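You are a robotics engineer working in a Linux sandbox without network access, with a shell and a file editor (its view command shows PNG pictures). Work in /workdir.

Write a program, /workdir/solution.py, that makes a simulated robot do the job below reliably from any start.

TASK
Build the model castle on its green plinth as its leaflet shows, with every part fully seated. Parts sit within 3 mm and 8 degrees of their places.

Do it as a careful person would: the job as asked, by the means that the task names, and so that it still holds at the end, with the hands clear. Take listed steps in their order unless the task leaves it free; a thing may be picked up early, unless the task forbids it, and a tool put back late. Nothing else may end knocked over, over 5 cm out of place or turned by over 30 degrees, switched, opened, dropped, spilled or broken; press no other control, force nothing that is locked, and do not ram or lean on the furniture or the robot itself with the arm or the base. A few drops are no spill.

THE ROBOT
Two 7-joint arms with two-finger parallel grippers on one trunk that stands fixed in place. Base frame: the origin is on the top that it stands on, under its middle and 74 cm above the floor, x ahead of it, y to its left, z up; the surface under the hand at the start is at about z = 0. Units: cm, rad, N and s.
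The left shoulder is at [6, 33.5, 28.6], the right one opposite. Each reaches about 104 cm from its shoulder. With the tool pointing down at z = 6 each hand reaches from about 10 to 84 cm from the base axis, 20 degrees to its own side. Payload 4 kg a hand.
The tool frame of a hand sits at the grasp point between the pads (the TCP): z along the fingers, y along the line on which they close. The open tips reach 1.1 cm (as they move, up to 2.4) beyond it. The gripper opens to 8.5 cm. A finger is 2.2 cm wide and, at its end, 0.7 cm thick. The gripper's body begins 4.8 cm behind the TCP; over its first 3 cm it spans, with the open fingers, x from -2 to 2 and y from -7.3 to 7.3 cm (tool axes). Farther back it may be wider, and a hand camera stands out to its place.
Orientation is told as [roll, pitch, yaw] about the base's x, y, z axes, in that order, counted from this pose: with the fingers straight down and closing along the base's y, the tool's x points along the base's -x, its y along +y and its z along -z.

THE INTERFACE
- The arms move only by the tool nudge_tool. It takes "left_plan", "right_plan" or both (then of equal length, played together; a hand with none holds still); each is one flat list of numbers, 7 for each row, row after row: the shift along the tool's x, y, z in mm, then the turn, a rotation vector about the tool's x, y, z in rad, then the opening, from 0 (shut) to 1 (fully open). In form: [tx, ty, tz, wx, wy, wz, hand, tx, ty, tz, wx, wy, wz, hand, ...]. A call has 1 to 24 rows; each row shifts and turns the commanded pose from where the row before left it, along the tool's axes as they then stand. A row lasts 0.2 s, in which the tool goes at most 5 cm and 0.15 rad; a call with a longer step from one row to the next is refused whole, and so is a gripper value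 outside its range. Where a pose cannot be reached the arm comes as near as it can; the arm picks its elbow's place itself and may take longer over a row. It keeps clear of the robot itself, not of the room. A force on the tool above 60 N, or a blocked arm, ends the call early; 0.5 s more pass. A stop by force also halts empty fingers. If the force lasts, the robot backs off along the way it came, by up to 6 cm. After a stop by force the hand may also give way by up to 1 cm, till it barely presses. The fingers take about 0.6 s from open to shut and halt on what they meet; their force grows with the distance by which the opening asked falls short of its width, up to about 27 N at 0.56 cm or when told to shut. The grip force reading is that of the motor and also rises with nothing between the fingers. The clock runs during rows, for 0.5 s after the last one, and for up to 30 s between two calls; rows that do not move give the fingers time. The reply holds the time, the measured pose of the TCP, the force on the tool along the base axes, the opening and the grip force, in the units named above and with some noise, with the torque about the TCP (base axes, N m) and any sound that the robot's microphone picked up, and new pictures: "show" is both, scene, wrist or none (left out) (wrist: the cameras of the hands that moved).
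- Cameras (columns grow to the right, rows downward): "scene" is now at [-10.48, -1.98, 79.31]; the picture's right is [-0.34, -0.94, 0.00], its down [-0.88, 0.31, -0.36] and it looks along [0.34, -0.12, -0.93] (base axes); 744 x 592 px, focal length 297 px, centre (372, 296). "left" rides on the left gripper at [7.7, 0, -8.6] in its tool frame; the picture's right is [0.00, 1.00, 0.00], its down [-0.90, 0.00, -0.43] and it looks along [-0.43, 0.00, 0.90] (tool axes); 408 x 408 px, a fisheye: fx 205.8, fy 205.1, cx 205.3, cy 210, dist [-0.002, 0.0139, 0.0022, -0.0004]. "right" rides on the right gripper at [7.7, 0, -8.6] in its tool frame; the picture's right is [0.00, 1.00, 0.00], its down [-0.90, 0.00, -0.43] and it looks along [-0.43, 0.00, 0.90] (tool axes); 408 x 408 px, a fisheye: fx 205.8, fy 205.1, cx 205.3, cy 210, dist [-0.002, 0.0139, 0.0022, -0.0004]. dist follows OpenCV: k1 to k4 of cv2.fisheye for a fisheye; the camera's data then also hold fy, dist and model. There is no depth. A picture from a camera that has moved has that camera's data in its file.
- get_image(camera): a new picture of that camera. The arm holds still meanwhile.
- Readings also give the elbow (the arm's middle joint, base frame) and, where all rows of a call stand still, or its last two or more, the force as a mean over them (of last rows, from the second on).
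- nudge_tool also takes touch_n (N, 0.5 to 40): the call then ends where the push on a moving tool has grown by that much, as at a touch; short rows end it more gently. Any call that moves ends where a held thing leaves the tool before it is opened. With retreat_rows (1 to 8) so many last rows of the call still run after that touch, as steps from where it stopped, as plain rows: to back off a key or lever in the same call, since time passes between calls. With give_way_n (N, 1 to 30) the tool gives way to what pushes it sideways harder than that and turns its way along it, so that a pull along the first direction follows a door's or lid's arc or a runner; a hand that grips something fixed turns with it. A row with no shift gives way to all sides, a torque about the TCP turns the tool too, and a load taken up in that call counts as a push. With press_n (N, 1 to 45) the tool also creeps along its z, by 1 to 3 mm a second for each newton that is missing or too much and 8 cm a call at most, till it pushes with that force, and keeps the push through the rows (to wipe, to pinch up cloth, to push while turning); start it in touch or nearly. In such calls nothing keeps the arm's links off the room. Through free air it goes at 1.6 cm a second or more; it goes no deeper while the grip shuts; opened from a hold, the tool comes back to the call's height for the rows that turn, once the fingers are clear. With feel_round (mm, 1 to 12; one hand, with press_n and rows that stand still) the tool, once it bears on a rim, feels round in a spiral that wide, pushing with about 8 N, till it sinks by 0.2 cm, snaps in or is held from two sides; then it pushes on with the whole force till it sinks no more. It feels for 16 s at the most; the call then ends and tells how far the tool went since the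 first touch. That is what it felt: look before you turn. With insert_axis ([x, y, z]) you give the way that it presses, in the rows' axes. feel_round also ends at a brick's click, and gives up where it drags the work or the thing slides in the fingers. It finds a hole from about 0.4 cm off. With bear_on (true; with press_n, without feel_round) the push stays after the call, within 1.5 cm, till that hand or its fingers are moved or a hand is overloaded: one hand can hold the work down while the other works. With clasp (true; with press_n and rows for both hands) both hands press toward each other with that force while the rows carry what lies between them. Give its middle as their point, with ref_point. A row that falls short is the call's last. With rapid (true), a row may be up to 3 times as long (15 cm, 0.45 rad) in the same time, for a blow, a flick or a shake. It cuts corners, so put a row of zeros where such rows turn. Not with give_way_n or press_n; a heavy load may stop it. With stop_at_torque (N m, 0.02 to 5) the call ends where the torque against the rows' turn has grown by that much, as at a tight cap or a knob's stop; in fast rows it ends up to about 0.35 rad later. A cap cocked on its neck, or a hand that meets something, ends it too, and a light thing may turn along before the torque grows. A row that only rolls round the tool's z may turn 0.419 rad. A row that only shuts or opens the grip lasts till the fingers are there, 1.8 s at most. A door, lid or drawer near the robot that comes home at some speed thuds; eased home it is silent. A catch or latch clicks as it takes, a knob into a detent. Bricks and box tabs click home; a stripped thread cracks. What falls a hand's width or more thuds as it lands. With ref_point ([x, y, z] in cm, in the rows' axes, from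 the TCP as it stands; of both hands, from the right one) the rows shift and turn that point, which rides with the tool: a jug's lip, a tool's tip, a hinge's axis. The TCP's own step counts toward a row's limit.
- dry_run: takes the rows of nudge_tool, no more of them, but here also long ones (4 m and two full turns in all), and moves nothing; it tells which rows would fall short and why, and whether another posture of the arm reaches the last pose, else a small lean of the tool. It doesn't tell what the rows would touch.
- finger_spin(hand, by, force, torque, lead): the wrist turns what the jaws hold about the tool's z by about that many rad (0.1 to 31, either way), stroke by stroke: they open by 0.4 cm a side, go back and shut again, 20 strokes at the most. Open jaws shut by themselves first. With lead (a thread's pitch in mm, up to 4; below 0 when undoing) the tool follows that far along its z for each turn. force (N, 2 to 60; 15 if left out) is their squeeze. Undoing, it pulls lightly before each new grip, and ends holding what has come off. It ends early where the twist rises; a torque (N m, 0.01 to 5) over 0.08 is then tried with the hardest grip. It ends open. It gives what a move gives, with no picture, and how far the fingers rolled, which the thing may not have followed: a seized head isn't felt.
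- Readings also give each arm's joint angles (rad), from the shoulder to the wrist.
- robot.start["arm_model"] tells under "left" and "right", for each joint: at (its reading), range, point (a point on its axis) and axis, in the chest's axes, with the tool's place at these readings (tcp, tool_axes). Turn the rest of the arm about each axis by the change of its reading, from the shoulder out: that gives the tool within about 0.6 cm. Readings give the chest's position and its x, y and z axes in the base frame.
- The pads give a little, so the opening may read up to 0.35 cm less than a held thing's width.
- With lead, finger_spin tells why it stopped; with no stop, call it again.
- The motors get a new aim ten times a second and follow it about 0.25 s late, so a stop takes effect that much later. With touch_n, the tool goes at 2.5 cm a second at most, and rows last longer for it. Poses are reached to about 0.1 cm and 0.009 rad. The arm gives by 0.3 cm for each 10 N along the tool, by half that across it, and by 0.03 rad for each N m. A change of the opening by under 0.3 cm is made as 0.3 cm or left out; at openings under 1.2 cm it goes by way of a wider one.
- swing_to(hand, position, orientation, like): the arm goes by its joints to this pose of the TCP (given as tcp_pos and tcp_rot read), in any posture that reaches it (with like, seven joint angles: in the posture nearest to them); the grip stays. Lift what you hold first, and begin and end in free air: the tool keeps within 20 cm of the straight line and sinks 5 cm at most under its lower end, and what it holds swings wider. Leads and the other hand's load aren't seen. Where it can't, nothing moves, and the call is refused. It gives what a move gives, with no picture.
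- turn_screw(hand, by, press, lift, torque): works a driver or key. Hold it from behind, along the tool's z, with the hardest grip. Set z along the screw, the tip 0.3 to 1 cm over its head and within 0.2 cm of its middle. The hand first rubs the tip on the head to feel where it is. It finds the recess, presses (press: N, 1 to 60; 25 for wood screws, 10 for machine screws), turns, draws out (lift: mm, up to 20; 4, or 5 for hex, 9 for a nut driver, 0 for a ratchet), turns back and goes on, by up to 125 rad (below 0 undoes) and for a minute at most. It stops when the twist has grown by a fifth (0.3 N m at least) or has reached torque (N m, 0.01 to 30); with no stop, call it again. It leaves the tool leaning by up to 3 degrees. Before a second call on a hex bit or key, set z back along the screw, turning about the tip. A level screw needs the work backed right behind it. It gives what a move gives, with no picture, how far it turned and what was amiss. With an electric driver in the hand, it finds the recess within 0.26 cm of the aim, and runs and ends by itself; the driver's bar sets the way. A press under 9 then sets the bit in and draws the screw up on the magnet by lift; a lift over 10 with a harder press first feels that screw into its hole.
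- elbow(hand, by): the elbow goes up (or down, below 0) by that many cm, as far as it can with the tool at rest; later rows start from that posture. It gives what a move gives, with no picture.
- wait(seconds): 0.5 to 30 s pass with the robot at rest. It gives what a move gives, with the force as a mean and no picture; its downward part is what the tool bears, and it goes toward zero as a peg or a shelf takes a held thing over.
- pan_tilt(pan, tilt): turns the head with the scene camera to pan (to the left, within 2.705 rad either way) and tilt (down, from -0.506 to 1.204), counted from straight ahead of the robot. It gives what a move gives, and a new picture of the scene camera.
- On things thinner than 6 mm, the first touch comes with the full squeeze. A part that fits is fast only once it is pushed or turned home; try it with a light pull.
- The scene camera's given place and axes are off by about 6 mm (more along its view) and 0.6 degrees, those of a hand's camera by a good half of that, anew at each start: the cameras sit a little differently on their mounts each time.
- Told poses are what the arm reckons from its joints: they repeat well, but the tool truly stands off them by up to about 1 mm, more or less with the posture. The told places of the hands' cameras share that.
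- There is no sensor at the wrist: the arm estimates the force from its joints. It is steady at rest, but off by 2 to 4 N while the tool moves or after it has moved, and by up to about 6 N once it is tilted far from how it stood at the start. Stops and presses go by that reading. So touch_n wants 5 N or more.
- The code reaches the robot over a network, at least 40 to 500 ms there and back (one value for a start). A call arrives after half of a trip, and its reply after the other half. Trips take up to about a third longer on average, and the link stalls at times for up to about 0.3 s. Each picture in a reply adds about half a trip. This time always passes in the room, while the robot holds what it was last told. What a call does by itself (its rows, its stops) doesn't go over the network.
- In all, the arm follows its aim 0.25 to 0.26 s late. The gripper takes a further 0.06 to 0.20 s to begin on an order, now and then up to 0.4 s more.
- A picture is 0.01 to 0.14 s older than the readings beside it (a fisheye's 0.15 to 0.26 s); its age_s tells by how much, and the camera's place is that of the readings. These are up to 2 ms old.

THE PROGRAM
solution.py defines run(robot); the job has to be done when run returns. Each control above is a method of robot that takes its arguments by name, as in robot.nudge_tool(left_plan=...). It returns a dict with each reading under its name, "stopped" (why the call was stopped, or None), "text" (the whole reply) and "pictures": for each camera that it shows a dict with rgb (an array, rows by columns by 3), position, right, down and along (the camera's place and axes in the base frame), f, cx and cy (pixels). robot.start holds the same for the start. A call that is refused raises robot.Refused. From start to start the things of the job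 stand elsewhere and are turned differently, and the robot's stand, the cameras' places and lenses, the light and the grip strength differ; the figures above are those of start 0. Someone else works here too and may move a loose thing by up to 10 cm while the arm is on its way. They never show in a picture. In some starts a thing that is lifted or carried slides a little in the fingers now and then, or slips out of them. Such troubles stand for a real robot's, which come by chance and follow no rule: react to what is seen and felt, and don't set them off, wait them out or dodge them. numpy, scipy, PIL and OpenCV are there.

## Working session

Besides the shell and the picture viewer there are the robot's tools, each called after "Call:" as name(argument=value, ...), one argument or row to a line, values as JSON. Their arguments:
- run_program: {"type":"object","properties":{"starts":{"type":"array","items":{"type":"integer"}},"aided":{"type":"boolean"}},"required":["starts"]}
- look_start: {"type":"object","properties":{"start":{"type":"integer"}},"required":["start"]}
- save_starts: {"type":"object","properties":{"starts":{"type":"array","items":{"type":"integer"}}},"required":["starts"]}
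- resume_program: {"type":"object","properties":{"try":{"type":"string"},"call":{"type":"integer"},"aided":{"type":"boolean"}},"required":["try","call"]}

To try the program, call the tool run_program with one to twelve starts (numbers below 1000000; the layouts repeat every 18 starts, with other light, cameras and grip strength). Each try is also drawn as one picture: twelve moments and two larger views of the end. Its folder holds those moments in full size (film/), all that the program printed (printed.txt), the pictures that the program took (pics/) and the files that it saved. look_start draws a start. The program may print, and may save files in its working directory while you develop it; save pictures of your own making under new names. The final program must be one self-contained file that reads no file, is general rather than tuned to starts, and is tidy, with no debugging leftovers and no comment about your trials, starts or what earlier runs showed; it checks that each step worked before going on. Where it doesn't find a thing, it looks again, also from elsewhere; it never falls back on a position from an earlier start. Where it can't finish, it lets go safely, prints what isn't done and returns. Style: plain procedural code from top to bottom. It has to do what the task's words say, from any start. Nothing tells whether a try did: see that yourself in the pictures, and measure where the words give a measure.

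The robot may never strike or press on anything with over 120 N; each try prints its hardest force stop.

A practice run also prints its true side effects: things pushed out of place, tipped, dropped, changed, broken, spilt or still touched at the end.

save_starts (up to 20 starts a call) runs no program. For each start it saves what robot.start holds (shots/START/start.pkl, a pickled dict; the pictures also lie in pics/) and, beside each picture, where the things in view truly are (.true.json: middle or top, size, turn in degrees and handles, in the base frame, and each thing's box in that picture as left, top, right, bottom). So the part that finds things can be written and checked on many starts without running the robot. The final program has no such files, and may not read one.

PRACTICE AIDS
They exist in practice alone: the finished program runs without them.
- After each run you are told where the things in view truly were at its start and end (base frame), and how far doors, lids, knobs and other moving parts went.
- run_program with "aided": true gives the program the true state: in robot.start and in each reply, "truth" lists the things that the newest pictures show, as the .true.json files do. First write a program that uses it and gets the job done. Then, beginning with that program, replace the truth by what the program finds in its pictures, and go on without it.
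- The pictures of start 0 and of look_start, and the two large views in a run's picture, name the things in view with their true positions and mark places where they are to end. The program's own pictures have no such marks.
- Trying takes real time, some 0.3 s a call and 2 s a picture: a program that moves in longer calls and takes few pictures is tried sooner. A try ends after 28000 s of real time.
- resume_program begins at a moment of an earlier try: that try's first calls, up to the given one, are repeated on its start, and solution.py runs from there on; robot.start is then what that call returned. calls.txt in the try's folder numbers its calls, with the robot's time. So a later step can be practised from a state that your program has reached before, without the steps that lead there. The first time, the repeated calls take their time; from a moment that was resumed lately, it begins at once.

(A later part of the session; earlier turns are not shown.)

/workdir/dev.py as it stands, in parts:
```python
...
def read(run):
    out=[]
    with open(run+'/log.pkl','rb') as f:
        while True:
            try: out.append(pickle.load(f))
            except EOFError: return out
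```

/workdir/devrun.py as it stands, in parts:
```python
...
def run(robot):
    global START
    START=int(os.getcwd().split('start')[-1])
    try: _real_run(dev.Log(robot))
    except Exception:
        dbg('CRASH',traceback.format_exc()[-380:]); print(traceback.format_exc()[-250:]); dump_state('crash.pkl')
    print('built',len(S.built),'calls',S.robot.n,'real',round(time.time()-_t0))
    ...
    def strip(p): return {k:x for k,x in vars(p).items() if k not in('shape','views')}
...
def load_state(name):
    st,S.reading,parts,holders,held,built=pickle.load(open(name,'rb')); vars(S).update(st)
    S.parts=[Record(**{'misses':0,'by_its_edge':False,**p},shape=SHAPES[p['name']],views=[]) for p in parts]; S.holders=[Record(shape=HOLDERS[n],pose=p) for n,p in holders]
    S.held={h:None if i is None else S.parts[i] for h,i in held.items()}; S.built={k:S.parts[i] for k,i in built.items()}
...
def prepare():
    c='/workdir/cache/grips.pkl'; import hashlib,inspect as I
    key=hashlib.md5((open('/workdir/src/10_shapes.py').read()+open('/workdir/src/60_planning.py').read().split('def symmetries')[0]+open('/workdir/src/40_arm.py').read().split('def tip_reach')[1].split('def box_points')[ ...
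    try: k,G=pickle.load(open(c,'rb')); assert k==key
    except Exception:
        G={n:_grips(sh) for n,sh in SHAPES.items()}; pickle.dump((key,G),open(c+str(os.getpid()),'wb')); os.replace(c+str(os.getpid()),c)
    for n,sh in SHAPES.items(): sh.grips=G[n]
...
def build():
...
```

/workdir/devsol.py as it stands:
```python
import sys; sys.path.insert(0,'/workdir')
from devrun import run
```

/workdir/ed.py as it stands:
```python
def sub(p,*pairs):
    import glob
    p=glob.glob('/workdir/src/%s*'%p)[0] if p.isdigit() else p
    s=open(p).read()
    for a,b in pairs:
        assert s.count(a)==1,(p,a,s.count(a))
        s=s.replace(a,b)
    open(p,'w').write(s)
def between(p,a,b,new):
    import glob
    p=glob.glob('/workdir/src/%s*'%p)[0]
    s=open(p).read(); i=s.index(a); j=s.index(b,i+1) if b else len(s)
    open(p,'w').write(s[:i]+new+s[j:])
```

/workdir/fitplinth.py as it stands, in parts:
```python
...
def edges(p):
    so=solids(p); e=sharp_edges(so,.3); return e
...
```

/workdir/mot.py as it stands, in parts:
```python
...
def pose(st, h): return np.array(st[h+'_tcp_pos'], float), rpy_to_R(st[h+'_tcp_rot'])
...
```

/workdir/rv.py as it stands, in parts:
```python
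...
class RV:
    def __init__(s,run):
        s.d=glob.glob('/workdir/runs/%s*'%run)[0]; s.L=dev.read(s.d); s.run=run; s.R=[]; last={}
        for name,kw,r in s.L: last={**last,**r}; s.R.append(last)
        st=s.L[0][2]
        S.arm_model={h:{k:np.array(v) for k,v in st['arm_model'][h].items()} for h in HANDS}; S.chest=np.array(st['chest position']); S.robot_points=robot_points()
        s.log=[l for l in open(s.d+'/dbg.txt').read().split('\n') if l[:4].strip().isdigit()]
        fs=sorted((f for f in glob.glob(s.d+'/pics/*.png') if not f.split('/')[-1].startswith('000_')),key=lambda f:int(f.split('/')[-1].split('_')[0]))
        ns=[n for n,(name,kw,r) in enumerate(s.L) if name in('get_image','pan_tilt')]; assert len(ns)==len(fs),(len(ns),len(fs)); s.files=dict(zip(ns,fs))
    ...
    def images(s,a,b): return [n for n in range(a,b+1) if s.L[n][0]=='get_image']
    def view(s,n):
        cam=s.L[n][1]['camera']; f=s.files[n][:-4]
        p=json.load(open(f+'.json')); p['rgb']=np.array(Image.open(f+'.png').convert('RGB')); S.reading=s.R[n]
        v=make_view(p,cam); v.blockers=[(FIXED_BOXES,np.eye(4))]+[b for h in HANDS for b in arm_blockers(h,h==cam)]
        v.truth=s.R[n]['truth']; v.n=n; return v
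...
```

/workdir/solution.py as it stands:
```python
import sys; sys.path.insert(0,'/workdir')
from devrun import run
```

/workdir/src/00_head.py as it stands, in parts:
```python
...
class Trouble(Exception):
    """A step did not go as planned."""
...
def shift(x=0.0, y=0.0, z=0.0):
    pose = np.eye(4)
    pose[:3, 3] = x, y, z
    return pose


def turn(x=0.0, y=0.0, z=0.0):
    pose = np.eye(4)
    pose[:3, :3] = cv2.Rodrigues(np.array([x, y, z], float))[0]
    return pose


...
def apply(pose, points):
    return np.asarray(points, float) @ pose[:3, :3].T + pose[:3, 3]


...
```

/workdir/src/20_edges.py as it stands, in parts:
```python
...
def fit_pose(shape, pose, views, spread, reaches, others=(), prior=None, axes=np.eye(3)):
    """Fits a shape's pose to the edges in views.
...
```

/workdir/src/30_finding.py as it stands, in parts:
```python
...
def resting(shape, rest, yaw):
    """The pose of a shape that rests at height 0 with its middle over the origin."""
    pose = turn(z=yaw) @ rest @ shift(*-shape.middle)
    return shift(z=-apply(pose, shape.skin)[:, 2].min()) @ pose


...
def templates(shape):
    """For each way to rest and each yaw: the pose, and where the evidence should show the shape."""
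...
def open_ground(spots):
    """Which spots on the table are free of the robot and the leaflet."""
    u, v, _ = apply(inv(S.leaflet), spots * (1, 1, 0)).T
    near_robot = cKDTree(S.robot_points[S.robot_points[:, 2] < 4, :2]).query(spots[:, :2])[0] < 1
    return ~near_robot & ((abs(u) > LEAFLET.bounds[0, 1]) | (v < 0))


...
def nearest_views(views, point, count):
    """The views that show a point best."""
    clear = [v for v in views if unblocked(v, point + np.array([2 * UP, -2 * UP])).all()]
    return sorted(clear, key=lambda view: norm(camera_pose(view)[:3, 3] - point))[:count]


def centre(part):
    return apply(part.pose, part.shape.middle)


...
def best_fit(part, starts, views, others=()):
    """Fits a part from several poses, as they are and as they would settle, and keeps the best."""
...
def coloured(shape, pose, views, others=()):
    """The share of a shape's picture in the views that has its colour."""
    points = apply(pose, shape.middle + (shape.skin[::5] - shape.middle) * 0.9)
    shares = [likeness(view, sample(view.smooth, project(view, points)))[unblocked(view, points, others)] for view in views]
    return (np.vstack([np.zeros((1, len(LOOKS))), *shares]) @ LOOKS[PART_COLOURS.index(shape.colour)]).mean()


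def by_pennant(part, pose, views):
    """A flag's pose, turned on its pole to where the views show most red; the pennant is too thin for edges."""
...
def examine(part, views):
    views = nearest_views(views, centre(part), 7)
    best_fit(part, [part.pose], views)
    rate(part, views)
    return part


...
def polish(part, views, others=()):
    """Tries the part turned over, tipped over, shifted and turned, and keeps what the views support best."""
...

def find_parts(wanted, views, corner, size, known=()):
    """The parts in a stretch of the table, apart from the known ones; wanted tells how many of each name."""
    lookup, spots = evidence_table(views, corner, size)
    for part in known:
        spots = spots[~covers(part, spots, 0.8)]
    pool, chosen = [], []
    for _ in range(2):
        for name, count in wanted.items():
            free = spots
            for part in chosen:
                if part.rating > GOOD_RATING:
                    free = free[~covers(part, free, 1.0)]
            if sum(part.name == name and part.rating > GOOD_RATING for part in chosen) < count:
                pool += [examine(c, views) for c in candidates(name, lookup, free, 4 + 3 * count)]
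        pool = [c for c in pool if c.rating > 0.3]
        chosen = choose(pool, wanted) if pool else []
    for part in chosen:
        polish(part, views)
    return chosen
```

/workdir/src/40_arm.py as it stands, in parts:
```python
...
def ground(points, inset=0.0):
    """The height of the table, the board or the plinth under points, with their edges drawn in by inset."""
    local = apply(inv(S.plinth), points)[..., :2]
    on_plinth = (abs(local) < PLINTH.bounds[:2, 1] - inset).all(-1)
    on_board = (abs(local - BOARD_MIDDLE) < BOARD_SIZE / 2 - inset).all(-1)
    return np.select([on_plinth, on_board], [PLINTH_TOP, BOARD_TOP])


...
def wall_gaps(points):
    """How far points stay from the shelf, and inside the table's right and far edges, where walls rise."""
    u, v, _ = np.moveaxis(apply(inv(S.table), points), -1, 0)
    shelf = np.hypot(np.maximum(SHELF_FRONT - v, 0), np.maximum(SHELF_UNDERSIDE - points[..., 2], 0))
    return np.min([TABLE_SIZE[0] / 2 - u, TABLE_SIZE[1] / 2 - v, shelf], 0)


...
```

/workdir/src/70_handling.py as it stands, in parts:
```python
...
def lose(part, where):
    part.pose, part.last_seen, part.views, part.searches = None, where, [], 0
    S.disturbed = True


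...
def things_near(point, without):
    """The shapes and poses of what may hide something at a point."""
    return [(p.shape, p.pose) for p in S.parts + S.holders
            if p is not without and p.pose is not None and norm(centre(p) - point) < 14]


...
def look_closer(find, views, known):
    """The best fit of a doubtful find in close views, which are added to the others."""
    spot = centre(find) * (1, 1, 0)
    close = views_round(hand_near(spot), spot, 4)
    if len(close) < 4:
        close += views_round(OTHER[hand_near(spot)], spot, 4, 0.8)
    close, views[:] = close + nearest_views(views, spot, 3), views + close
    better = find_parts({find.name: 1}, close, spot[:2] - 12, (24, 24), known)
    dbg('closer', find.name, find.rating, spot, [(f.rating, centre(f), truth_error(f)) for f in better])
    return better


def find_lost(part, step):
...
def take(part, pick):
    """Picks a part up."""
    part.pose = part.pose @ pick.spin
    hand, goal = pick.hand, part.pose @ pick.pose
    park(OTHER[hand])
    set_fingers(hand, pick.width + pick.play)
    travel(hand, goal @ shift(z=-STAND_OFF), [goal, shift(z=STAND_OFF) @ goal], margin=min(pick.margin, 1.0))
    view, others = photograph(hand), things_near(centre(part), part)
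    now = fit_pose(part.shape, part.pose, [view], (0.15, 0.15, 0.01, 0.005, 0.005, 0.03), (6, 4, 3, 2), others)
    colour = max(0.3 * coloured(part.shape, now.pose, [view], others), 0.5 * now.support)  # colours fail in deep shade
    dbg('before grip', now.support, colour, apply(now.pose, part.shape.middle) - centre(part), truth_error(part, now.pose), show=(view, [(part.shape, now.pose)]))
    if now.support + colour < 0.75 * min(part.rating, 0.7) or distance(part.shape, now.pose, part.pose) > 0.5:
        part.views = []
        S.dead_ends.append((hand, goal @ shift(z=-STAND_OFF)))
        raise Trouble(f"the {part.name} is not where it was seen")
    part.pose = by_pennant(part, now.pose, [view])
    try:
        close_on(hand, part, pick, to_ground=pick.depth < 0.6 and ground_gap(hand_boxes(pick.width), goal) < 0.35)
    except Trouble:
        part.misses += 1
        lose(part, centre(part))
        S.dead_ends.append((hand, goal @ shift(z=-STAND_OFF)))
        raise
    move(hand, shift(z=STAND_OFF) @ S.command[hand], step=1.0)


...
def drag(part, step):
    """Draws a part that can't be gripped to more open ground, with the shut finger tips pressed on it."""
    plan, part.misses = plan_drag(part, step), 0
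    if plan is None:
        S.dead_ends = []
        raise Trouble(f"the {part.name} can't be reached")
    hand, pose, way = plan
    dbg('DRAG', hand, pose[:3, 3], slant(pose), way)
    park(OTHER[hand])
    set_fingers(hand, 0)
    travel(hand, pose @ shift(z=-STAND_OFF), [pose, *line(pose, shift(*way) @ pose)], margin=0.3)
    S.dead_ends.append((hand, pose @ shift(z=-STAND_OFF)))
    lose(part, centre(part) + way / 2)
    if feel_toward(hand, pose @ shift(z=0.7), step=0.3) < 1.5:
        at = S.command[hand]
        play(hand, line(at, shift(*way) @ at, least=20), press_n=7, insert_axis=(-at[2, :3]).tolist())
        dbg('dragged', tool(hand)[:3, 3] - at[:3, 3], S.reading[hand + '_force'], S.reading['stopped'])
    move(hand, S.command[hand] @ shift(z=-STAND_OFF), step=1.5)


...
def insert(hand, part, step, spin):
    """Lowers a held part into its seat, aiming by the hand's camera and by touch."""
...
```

```bash
cd /workdir && python3 - <<'E'
import sys; sys.path.insert(0,'/workdir')
from ed import *
sub('30',('''def find_parts(wanted,''','''def tumble(part, views, others):
    """Tries a part in any attitude, since one that has fallen may lean on something."""
    shape, random = part.shape, np.random.default_rng(0)
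    spots = centre(part) * (1, 1, 0) + random.normal(size=(120, 3)) * (1, 1, 0)
    starts = [shift(*spot + UP * (ground(spot) + 0.3)) @ resting(shape, turn(*attitude), 0)
              for spot, attitude in zip(spots, Rotation.random(len(spots), random).as_rotvec())]
    fits = [fit_pose(shape, start, views, (1, 1, 1, 0.4, 0.4, 0.4), (16, 12, 8, 6, 4, 3), others) for start in starts]
    fits.sort(key=lambda fit: -fit.support - 0.3 * coloured(shape, fit.pose, views, others))
    other = Record(**vars(part))
    best_fit(other, [fit.pose for fit in fits[:5]], views, others)
    polish(other, views, others)
    return other if other.rating > part.rating + 0.08 else part


def find_parts(wanted,'''),
('''    """Which spots on the table are free of the robot and the leaflet."""
    u, v, _ = apply(inv(S.leaflet), spots * (1, 1, 0)).T
''','''    """Which spots lie on the table and are free of the robot and the leaflet."""
    u, v, _ = apply(inv(S.leaflet), spots * (1, 1, 0)).T
    on_top = (abs(apply(inv(S.table), spots)[:, :2]) < TABLE_SIZE / 2 - 1).all(1)
'''),
('''    return ~near_robot & (''','''    return on_top & ~near_robot & ('''))
sub('70',('''    better = find_parts({find.name: 1}, close, spot[:2] - 12, (24, 24), known)
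''','''    better = find_parts({find.name: 1}, close, spot[:2] - 12, (24, 24), known)
    if close and not any(other.rating > GOOD_RATING for other in better):
        find = better[0] if better else examine(find, close)
        better = [tumble(find, nearest_views(close, centre(find), 5), things_near(spot, None))]
'''),
('''    part.pose = by_pennant(part, now.pose, [view])
    try:''','''    part.pose = by_pennant(part, now.pose, [view]) if now.pose[2, 2] > 0.9 else now.pose
    try:'''))
sub('40',('''    """How far points stay from the shelf, and inside the table's right and far edges, where walls rise."""''',
'''    """How far points stay from the shelf and from the walls that rise at the table's right and far edges."""'''),
('''    return np.min([TABLE_SIZE[0] / 2 - u, TABLE_SIZE[1] / 2 - v, shelf], 0)''',
'''    stud = np.interp(v, (-26, -16), (0, 2))  # the right wall's frame stands out beside the table
    return np.min([TABLE_SIZE[0] / 2 - stud - u, TABLE_SIZE[1] / 2 - v, shelf], 0)'''))
E
cat > t36.py <<'E'
from rv import *
import time
R=RV('032_start237'); load_state('runs/032_start237/state678.pkl'); prepare()
port=next(p for p in S.parts if p.name=='portcullis')
port.shape.rests=port.shape.rests[:2]
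for sh in SHAPES.values(): sh.templates=list(templates(sh))
known=[p for p in S.parts if p.pose is not None and p is not port]
T=np.array([33.0,-13.0,3.68]); sh=port.shape
for a,b in ((280,290),(313,324),(541,550),(650,659),(704,713),(727,736)):
    V=[R.view(n) for n in R.images(a,b)]
    F=find_parts({'portcullis':1},V,T[:2]-12+(1,1),(24,24),known); t=time.time()
    p=tumble(F[0],V,things_near(T,None))
    print(a,'%.2f -> %.2f %.2f'%(F[0].rating,p.rating,p.support),np.round(centre(p)-T,2),round(np.degrees(np.arccos(p.pose[2,2]))),round(time.time()-t))
E
python3 t36.py; cat plantest.py
```

```text
280 0.49 -> 0.49 0.25 [-0.54 -0.92  0.7 ] 8 11
313 0.37 -> 0.55 0.35 [-0.17  0.06 -0.07] 78 9
541 0.43 -> 0.43 0.22 [-0.12 -1.17  0.78] 1 11
650 0.37 -> 0.47 0.25 [0.16 0.01 0.74] 2 10
704 0.29 -> 0.44 0.34 [0.41 3.62 0.6 ] 86 11
727 0.40 -> 0.40 0.23 [-0.27 -0.91  0.61] 5 10
from devrun import *
import devrun as D
exec(open('fake.py').read().replace('globals().update','D.__dict__.update'))
D.dbg=lambda *a,**k:None
prepare()
def setup(s):
    R=FakeRobot(s); D.dev_start(R,s)
    if os.path.exists('cache/found%d.pkl'%s) and os.path.exists('cache/survey%d.pkl'%s):
        D._load(s); S.parts=[Record(name=n,shape=SHAPES[n],pose=p) for n,p in pickle.load(open('cache/found%d.pkl'%s,'rb'))]
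    S.holders=[Record(shape=HOLDERS[p.name],pose=None,part=p) for p in S.parts if p.name in HOLDERS]
    for p in S.parts:
        q=settled(p.shape,p.pose)
        if distance(p.shape,q,p.pose)<.4: p.pose=q
        note_holder(p)
if __name__=='__main__':
  for s in map(int,sys.argv[1:]):
    setup(s); out=[]
    for step,(name,*_) in enumerate(STEPS):
        part=[p for p in loose_parts() if p.name==name][0]; t=time.time()
        P=plan_pick(part,step); t=time.time()-t
        if P is None: out.append('%s NONE %.0fs'%(name,t))
        elif P.action!='place' or t>4 or P.cost>.85: out.append('%s %s %s w%.1f sl%.1f/%.1f c%.1f m%.2f %.0fs'%(name,P.hand[0],P.action,P.width,slant(part.pose@P.spin@P.pose),slant(P.pose),P.cost,P.margin,t))
        part.pose=seat_of(step); S.built[step]=part
    print(s,'; '.join(out),flush=True)
```

```bash
cd /workdir && python3 - <<'E'
import sys; sys.path.insert(0,'/workdir')
from ed import *
between('30','def tumble','def find_parts','''def tumble(part, views, others):
    """The part, or a better fit of it in any attitude, since one that has fallen may lean on something."""
    shape, random = part.shape, np.random.default_rng(0)
    ground_spot = centre(part) * (1, 1, 0) + UP * ground(centre(part))
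    starts = []
    for rest, yaw in product((UPRIGHT, ON_FACE, ON_END, ON_HEAD), np.arange(36) * np.pi / 18):
        spot = ground_spot + random.uniform((-1.2, -1.2, 0), (1.2, 1.2, 1.2))
        starts.append(shift(*spot) @ turn(*random.normal(size=2) * 0.2) @ resting(shape, rest, yaw))
    fits = [fit_pose(shape, start, views, (1, 1, 1, 0.4, 0.4, 0.4), (16, 12, 8, 6, 4, 3), others) for start in starts]
    fits.sort(key=lambda fit: -fit.support - 0.3 * coloured(shape, fit.pose, views, others))
    other = Record(**vars(part))
    best_fit(other, [fit.pose for fit in fits[:5]], views, others)
    polish(other, views, others)
    return other if other.rating > part.rating + 0.08 else part


''')
E
python3 t36.py
```

```text
280 0.49 -> 0.49 0.25 [-0.54 -0.92  0.7 ] 8 13
313 0.37 -> 0.73 0.52 [-0.01  0.02 -0.01] 78 9
541 0.43 -> 0.43 0.22 [-0.12 -1.17  0.78] 1 9
650 0.37 -> 0.70 0.50 [-0.   -0.   -0.06] 77 9
704 0.29 -> 0.40 0.31 [0.05 3.71 0.92] 110 13
727 0.40 -> 0.71 0.51 [-0.01  0.01 -0.08] 77 9
```

```bash
cd /workdir && (python3 plantest.py 0 1 2 3 4 5 6 7 8 > pt_a.txt 2>&1 & python3 plantest.py 9 10 11 12 13 14 15 16 17 > pt_b.txt 2>&1; wait); cat pt_a.txt pt_b.txt | cut -c1-330
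```

```text
0 gatehouse top l set down w6.2 sl1.0/0.5 c0.3 m0.60 1s; tower foot r set down w4.4 sl0.2/0.3 c0.4 m0.60 9s
1 turret l hand over w4.4 sl1.0/2.1 c0.4 m0.60 1s
2 short wall l set down w1.2 sl0.3/0.5 c0.2 m0.60 4s; keep l set down w4.0 sl0.5/1.0 c0.2 m0.60 1s
3 short wall r hand over w5.1 sl0.3/1.3 c0.5 m0.60 1s; long wall r hand over w4.6 sl0.0/1.6 c1.2 m0.15 2s; keep l hand over w4.0 sl0.3/1.8 c0.2 m0.60 1s; gatehouse top l hand over w6.2 sl0.3/1.3 c0.3 m0.60 1s; turret r set down w5.0 sl0.3/0.5 c0.7 m0.60 10s
4 tower foot r place w4.4 sl0.0/0.0 c0.3 m0.60 4s
5 short wall r set down w5.1 sl0.5/0.5 c0.7 m0.60 6s; roof r set down w4.8 sl0.3/0.5 c0.8 m0.60 5s
6 short wall r hand over w5.1 sl0.3/1.8 c0.5 m0.60 2s; short wall r set down w5.1 sl0.5/0.5 c0.3 m0.60 4s; gatehouse top l set down w6.2 sl1.0/0.5 c0.3 m0.60 1s; tower foot r place w4.4 sl0.3/0.3 c0.4 m0.60 11s; turret r hand over w4.4 sl1.0/2.1 c0.4 m0.60 1s
7 short wall l hand over w5.1 sl0.0/1.6 c0.5 m0.60 1s; keep r hand over w4.0 sl0.0/1.6 c0.2 m0.60 1s; turret r hand over w4.4 sl0.5/2.6 c0.4 m0.60 3s
8 tower foot r place w4.4 sl0.3/0.3 c0.5 m0.60 9s; turret r hand over w4.4 sl0.8/2.4 c0.3 m0.60 2s
9 short wall l hand over w4.6 sl0.3/1.6 c0.7 m0.15 5s; tower foot r place w4.4 sl0.3/0.3 c0.4 m0.60 11s; roof l set down w4.8 sl0.5/0.8 c0.9 m0.60 6s
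10 keep l hand over w4.0 sl0.5/2.1 c0.3 m0.60 2s; gatehouse top l hand over w6.2 sl0.3/1.3 c0.3 m0.60 3s; tower foot r set down w4.4 sl0.3/0.5 c0.2 m0.60 13s
11 
12 gatehouse top l hand over w6.2 sl0.3/1.3 c0.3 m0.60 3s
13 keep l hand over w4.0 sl0.0/1.6 c0.2 m0.60 1s
14 short wall r hand over w5.1 sl0.8/2.4 c0.6 m0.35 2s; roof l place w4.8 sl0.1/0.0 c0.9 m0.60 1s
15 short wall l hand over w5.1 sl0.3/1.8 c0.5 m0.60 1s; tower foot l set down w4.4 sl0.0/0.0 c0.2 m0.60 25s
16 short wall l set down w5.1 sl0.8/0.8 c0.7 m0.60 1s
17 roof l place w4.8 sl0.3/0.3 c1.0 m0.60 3s
```

```bash
cd /workdir && python3 - <<'E'
import sys; sys.path.insert(0,'/workdir')
from ed import *
sub('70',('''        S.dead_ends = []
        raise Trouble(f"the {part.name} can't be reached")''','''        S.dead_ends = []
        if part.rating < GOOD_RATING:
            lose(part, None)
        raise Trouble(f"the {part.name} can't be reached")'''))
E
grep -n -E "TROUBLE|SLID|UNSEATED|measured|STEP" runs/032_start232/dbg.txt | cut -c1-210 | head -50; grep -n -B8 -A3 "no way" runs/032_start231/dbg.txt | cut -c1-200
```

```text
16: 128  416 | STEP 0 short wall
29: 151  496 | measured 0.36 0.56 0.39 T[0.09 0.00 0.39] yaw+1 tilt 0/0 T[-0.01 0.03 0.06] yaw+0 tilt 0/0 <ov3>
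47: 174  565 | TROUBLE the short wall does not go in
51: 182  593 | measured 0.85 0.55 0.35 T[0.02 -0.01 0.86] yaw-0 tilt 1/1 T[-0.08 -0.02 0.03] yaw+0 tilt 1/1 <ov9>
52: 182  593 | SLID 0.85
54: 182  593 | TROUBLE the short wall has slid in the left hand
71: 215  683 | STEP 1 short wall
89: 257  774 | TROUBLE the short wall has slipped out of the left hand
118: 335  986 | measured 0.62 0.53 0.34 T[0.12 0.08 0.64] yaw+0 tilt 0/1 T[0.14 0.11 0.05] yaw+0 tilt 1/1 <ov20>
119: 335  986 | SLID 0.62
121: 335  986 | TROUBLE the short wall has slid in the right hand
130: 346 1012 | STEP 2 long wall
141: 367 1074 | measured 0.57 0.63 0.39 T[-0.01 0.09 0.50] yaw+0 tilt 0/0 T[-0.09 0.15 0.04] yaw+0 tilt 1/0 <ov26>
142: 367 1074 | SLID 0.57
144: 367 1074 | TROUBLE the long wall has slid in the left hand
152: 377 1107 | STEP 3 keep
169: 406 1172 | STEP 4 gate
186: 435 1248 | STEP 5 portcullis
198: 458 1327 | measured 0.13 0.54 0.51 T[0.11 0.04 -0.01] yaw-0 tilt 0/0 T[0.09 0.06 0.04] yaw-1 tilt 1/0 <ov40>
205: 467 1362 | STEP 6 gatehouse top
223: 495 1439 | STEP 7 tower foot
247: 547 1580 | TROUBLE the tower foot has slipped out of the left hand
271: 600 1743 | measured 1.01 0.50 0.23 T[-0.04 0.01 1.07] yaw+0 tilt 0/1 T[-0.07 0.12 0.09] yaw+0 tilt 0/1 <ov60>
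272: 600 1743 | SLID 1.01
274: 600 1743 | TROUBLE the tower foot has slid in the left hand
293: 632 1840 | STEP 8 tower foot
307: 658 1906 | STEP 9 turret
328: 694 1984 | STEP 10 turret
346: 728 2064 | STEP 11 roof
370: 771 2163 | STEP 12 roof
388: 798 2227 | STEP 13 battlement
405: 826 2304 | STEP 14 flag
419: 854 2397 | measured 0.16 0.42 0.41 T[-0.01 0.13 -0.03] yaw+1 tilt 0/0 T[0.04 0.13 0.11] yaw+1 tilt 1/0 <ov94>
274- 603 1617 | inspected turret 2 0.70 0.46 [0.02 0.01 -0.08] T[-0.04 0.08 0.00] yaw+0 tilt 0/0
275- 603 1618 | pick right place 5.00 0.67 0.60 0.00 0.00
276- 605 1623 | swing right [0.94 0.16 0.45 1.86 -0.08 1.14 0.10] [0.55 0.15 0.00 1.85 0.00 1.14 0.00]
277- 609 1631 | before grip 0.54 0.27 [-0.20 -0.08 0.00] T[-0.24 0.01 0.00] yaw+0 tilt 0/0 <ov56>
278- 612 1636 | closed 0.08 False 4.96 5.00 (0.10 -0.60 0.40)
279- 613 1640 | action place
280- 613 1640 | elbow right [1.26 1.28 -0.73 0.43 0.70 1.53 2.96]
281- 614 1643 | elbow right [1.26 1.28 -0.69 0.44 0.67 1.52 2.96]
282: 615 1647 | TROUBLE the right hand did not get there: no way
283- 616 1650 | action place
284- 618 1658 | swing right [0.89 0.15 0.40 1.86 -0.07 1.14 0.08] [0.55 0.15 0.00 1.85 0.00 1.14 0.00]
285- 621 1665 | hold turret 0.53 0.57 0.30 [-0.029 0.017 -0.004] T[-0.09 0.13 -0.02] yaw+0 tilt 0/1 <ov57>
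```

```bash
cd /workdir && cat build.py && python3 - <<'E'
import build,ast,collections,re,subprocess
subprocess.run('python3 build.py; cp solution.py cand.py; cp devsol.py solution.py',shell=True)
s=open('cand.py').read(); L=s.split('\n'); print(len(L),'lines; >120:',sum(len(l)>120 for l in L),'>125',sum(len(l)>125 for l in L))
t=ast.parse(s)
names=collections.Counter(n.id for n in ast.walk(t) if isinstance(n,ast.Name) and isinstance(n.ctx,ast.Load))
for n in t.body:
    if isinstance(n,ast.FunctionDef):
        if not names[n.name] and n.name!='run': print('unused fn',n.name)
        loads={m.id for m in ast.walk(n) if isinstance(m,ast.Name) and isinstance(m.ctx,ast.Load)}
        for m in ast.walk(n):
            if isinstance(m,ast.Name) and isinstance(m.ctx,ast.Store) and m.id not in loads and m.id!='_': print('unused var',n.name,m.id)
            if isinstance(m,ast.arg) and m.arg not in loads: print('unused arg',n.name,m.arg)
        if not ast.get_docstring(n) and len(n.body)>3: print('no doc',n.name)
    elif isinstance(n,ast.Assign):
        for m in ast.walk(n.targets[0]):
            if isinstance(m,ast.Name) and not names[m.id]: print('unused const',m.id)
    elif isinstance(n,(ast.Import,ast.ImportFrom)):
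        for a in n.names:
            if not names[(a.asname or a.name)]: print('unused import',a.name)
attrs=collections.Counter(n.attr for n in ast.walk(t) if isinstance(n,ast.Attribute) and isinstance(n.ctx,ast.Load))
for n in ast.walk(t):
    if isinstance(n,ast.Call) and getattr(n.func,'id','')=='Record':
        for k in n.keywords:
            if k.arg and not attrs[k.arg]: print('unused field',k.arg,n.lineno)
for i,l in enumerate(L):
    if len(l)>120: print(i+1,len(l),l.strip()[:60])
E
```

```text
import glob,sys
def source(skip=()):
    return ''.join(l for f in sorted(glob.glob('/workdir/src/*.py')) for l in open(f) if not l.strip().startswith('dbg('))
def load(g,skip=()):
    g.setdefault('dbg',lambda *a: None)
    for f in sorted(glob.glob('/workdir/src/*.py')):
        if not any(s in f for s in skip): exec(compile(open(f).read(),f,'exec'),g)
if __name__=='__main__':
    open('/workdir/solution.py','w').write(source().rstrip()+'\n')
2377 lines; >120: 32 >125 16
unused fn wrap
no doc make_shape
no doc project
unused var calibrate out
unused var evidence level
unused var evidence level
unused var candidates score
no doc examine
no doc run
unused field error 447
unused field rest 587
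unused field action 1593
534 122 clear = cv2.resize(np.float32(unblocked(view, spots[1::3, 1:
576 122 tops = shape.skin if shape.colour == "red" else faces_up(sha
588 136 angles=np.arctan2(way[:, 1], way[:, 0]), tops=apply(turned_p
620 126 table = np.array([np.pad(np.int8(np.rint(volume @ np.float32
711 122 starts = at_rest + [a for a, b in zip(starts, at_rest) if no
713 133 best = max(fits, key=lambda fit: fit.support + 0.3 * coloure
720 124 shares = [likeness(view, sample(view.smooth, project(view, p
731 123 red = sum(likeness(view, sample(view.smooth, project(view, p
757 126 part.rating = part.support + 0.3 * coloured(part.shape, part
802 128 rough = [fit_pose(part.shape, start, views, (1, 1, 0.1, 0.02
986 125 things = [p for p in S.parts + S.holders if p.pose is not No
1027 135 return min(wall_gaps(apply(pose, HAND_POINTS)).min() - 2, *[
1113 121 for pose in line(a.pose, b.pose, least=int(abs(b.joints - a.
1194 130 way.append(max((posture_at(hand, way[-1].joints + step * spa
1195 130 if swivel(way[0]) > 0.3 and abs(way[-1].joints[2]) < abs(way
1216 134 order("swing_to", hand=hand, position=way[-1].pose[:3, 3].to
1334 127 rough = max((fit_pose(LEAFLET, start, from_head, spread, (10
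1393 123 for side, depth in product((0, 0.7, -0.7, 1.5, -1.5, 4, -4, 
1415 121 return shape.grips + [grip for grip in rolled if box_gap(han
1515 125 poses = [shift(*spot) @ turn(z=yaw) @ turn(y=k * np.pi / 6) 
1516 129 for pose in sorted(poses, key=lambda pose: sum(slant(pose @ 
1577 124 cost = grip.cost + 0.3 * slant(pose) + 0.6 * slant(grip.pose
1647 121 """A hand, its pose on a part and a shift that draws the par
1654 122 if all(works[hand](at, 0, 0, 0.25) for at in line(pose, shif
1811 122 SMALL_SLIDES = [(0, 0, 0), (0.5, 0, 0), (-0.5, 0, 0), (0, 0.
1857 128 apart = np.median(norm(project(view, apply(free.pose, part.s
1874 128 pose = by_pole(hand, views[-1], np.arange(-1, 1.01, 0.05), [
1912 123 """Goes from the stand-off to a grip on a part, or on till t
2166 132 starts = [seat, shift(z=0.6) @ seat] + [seat @ shift(z=0.3) 
2171 126 return max((fit_pose(shape, start, views, spread, (5, 4, 3, 
2275 124 S.parts = [Record(name=name, shape=SHAPES[name], pose=None, 
2317 134 return next((p for p in loose_parts() if p.pose is None and 
```

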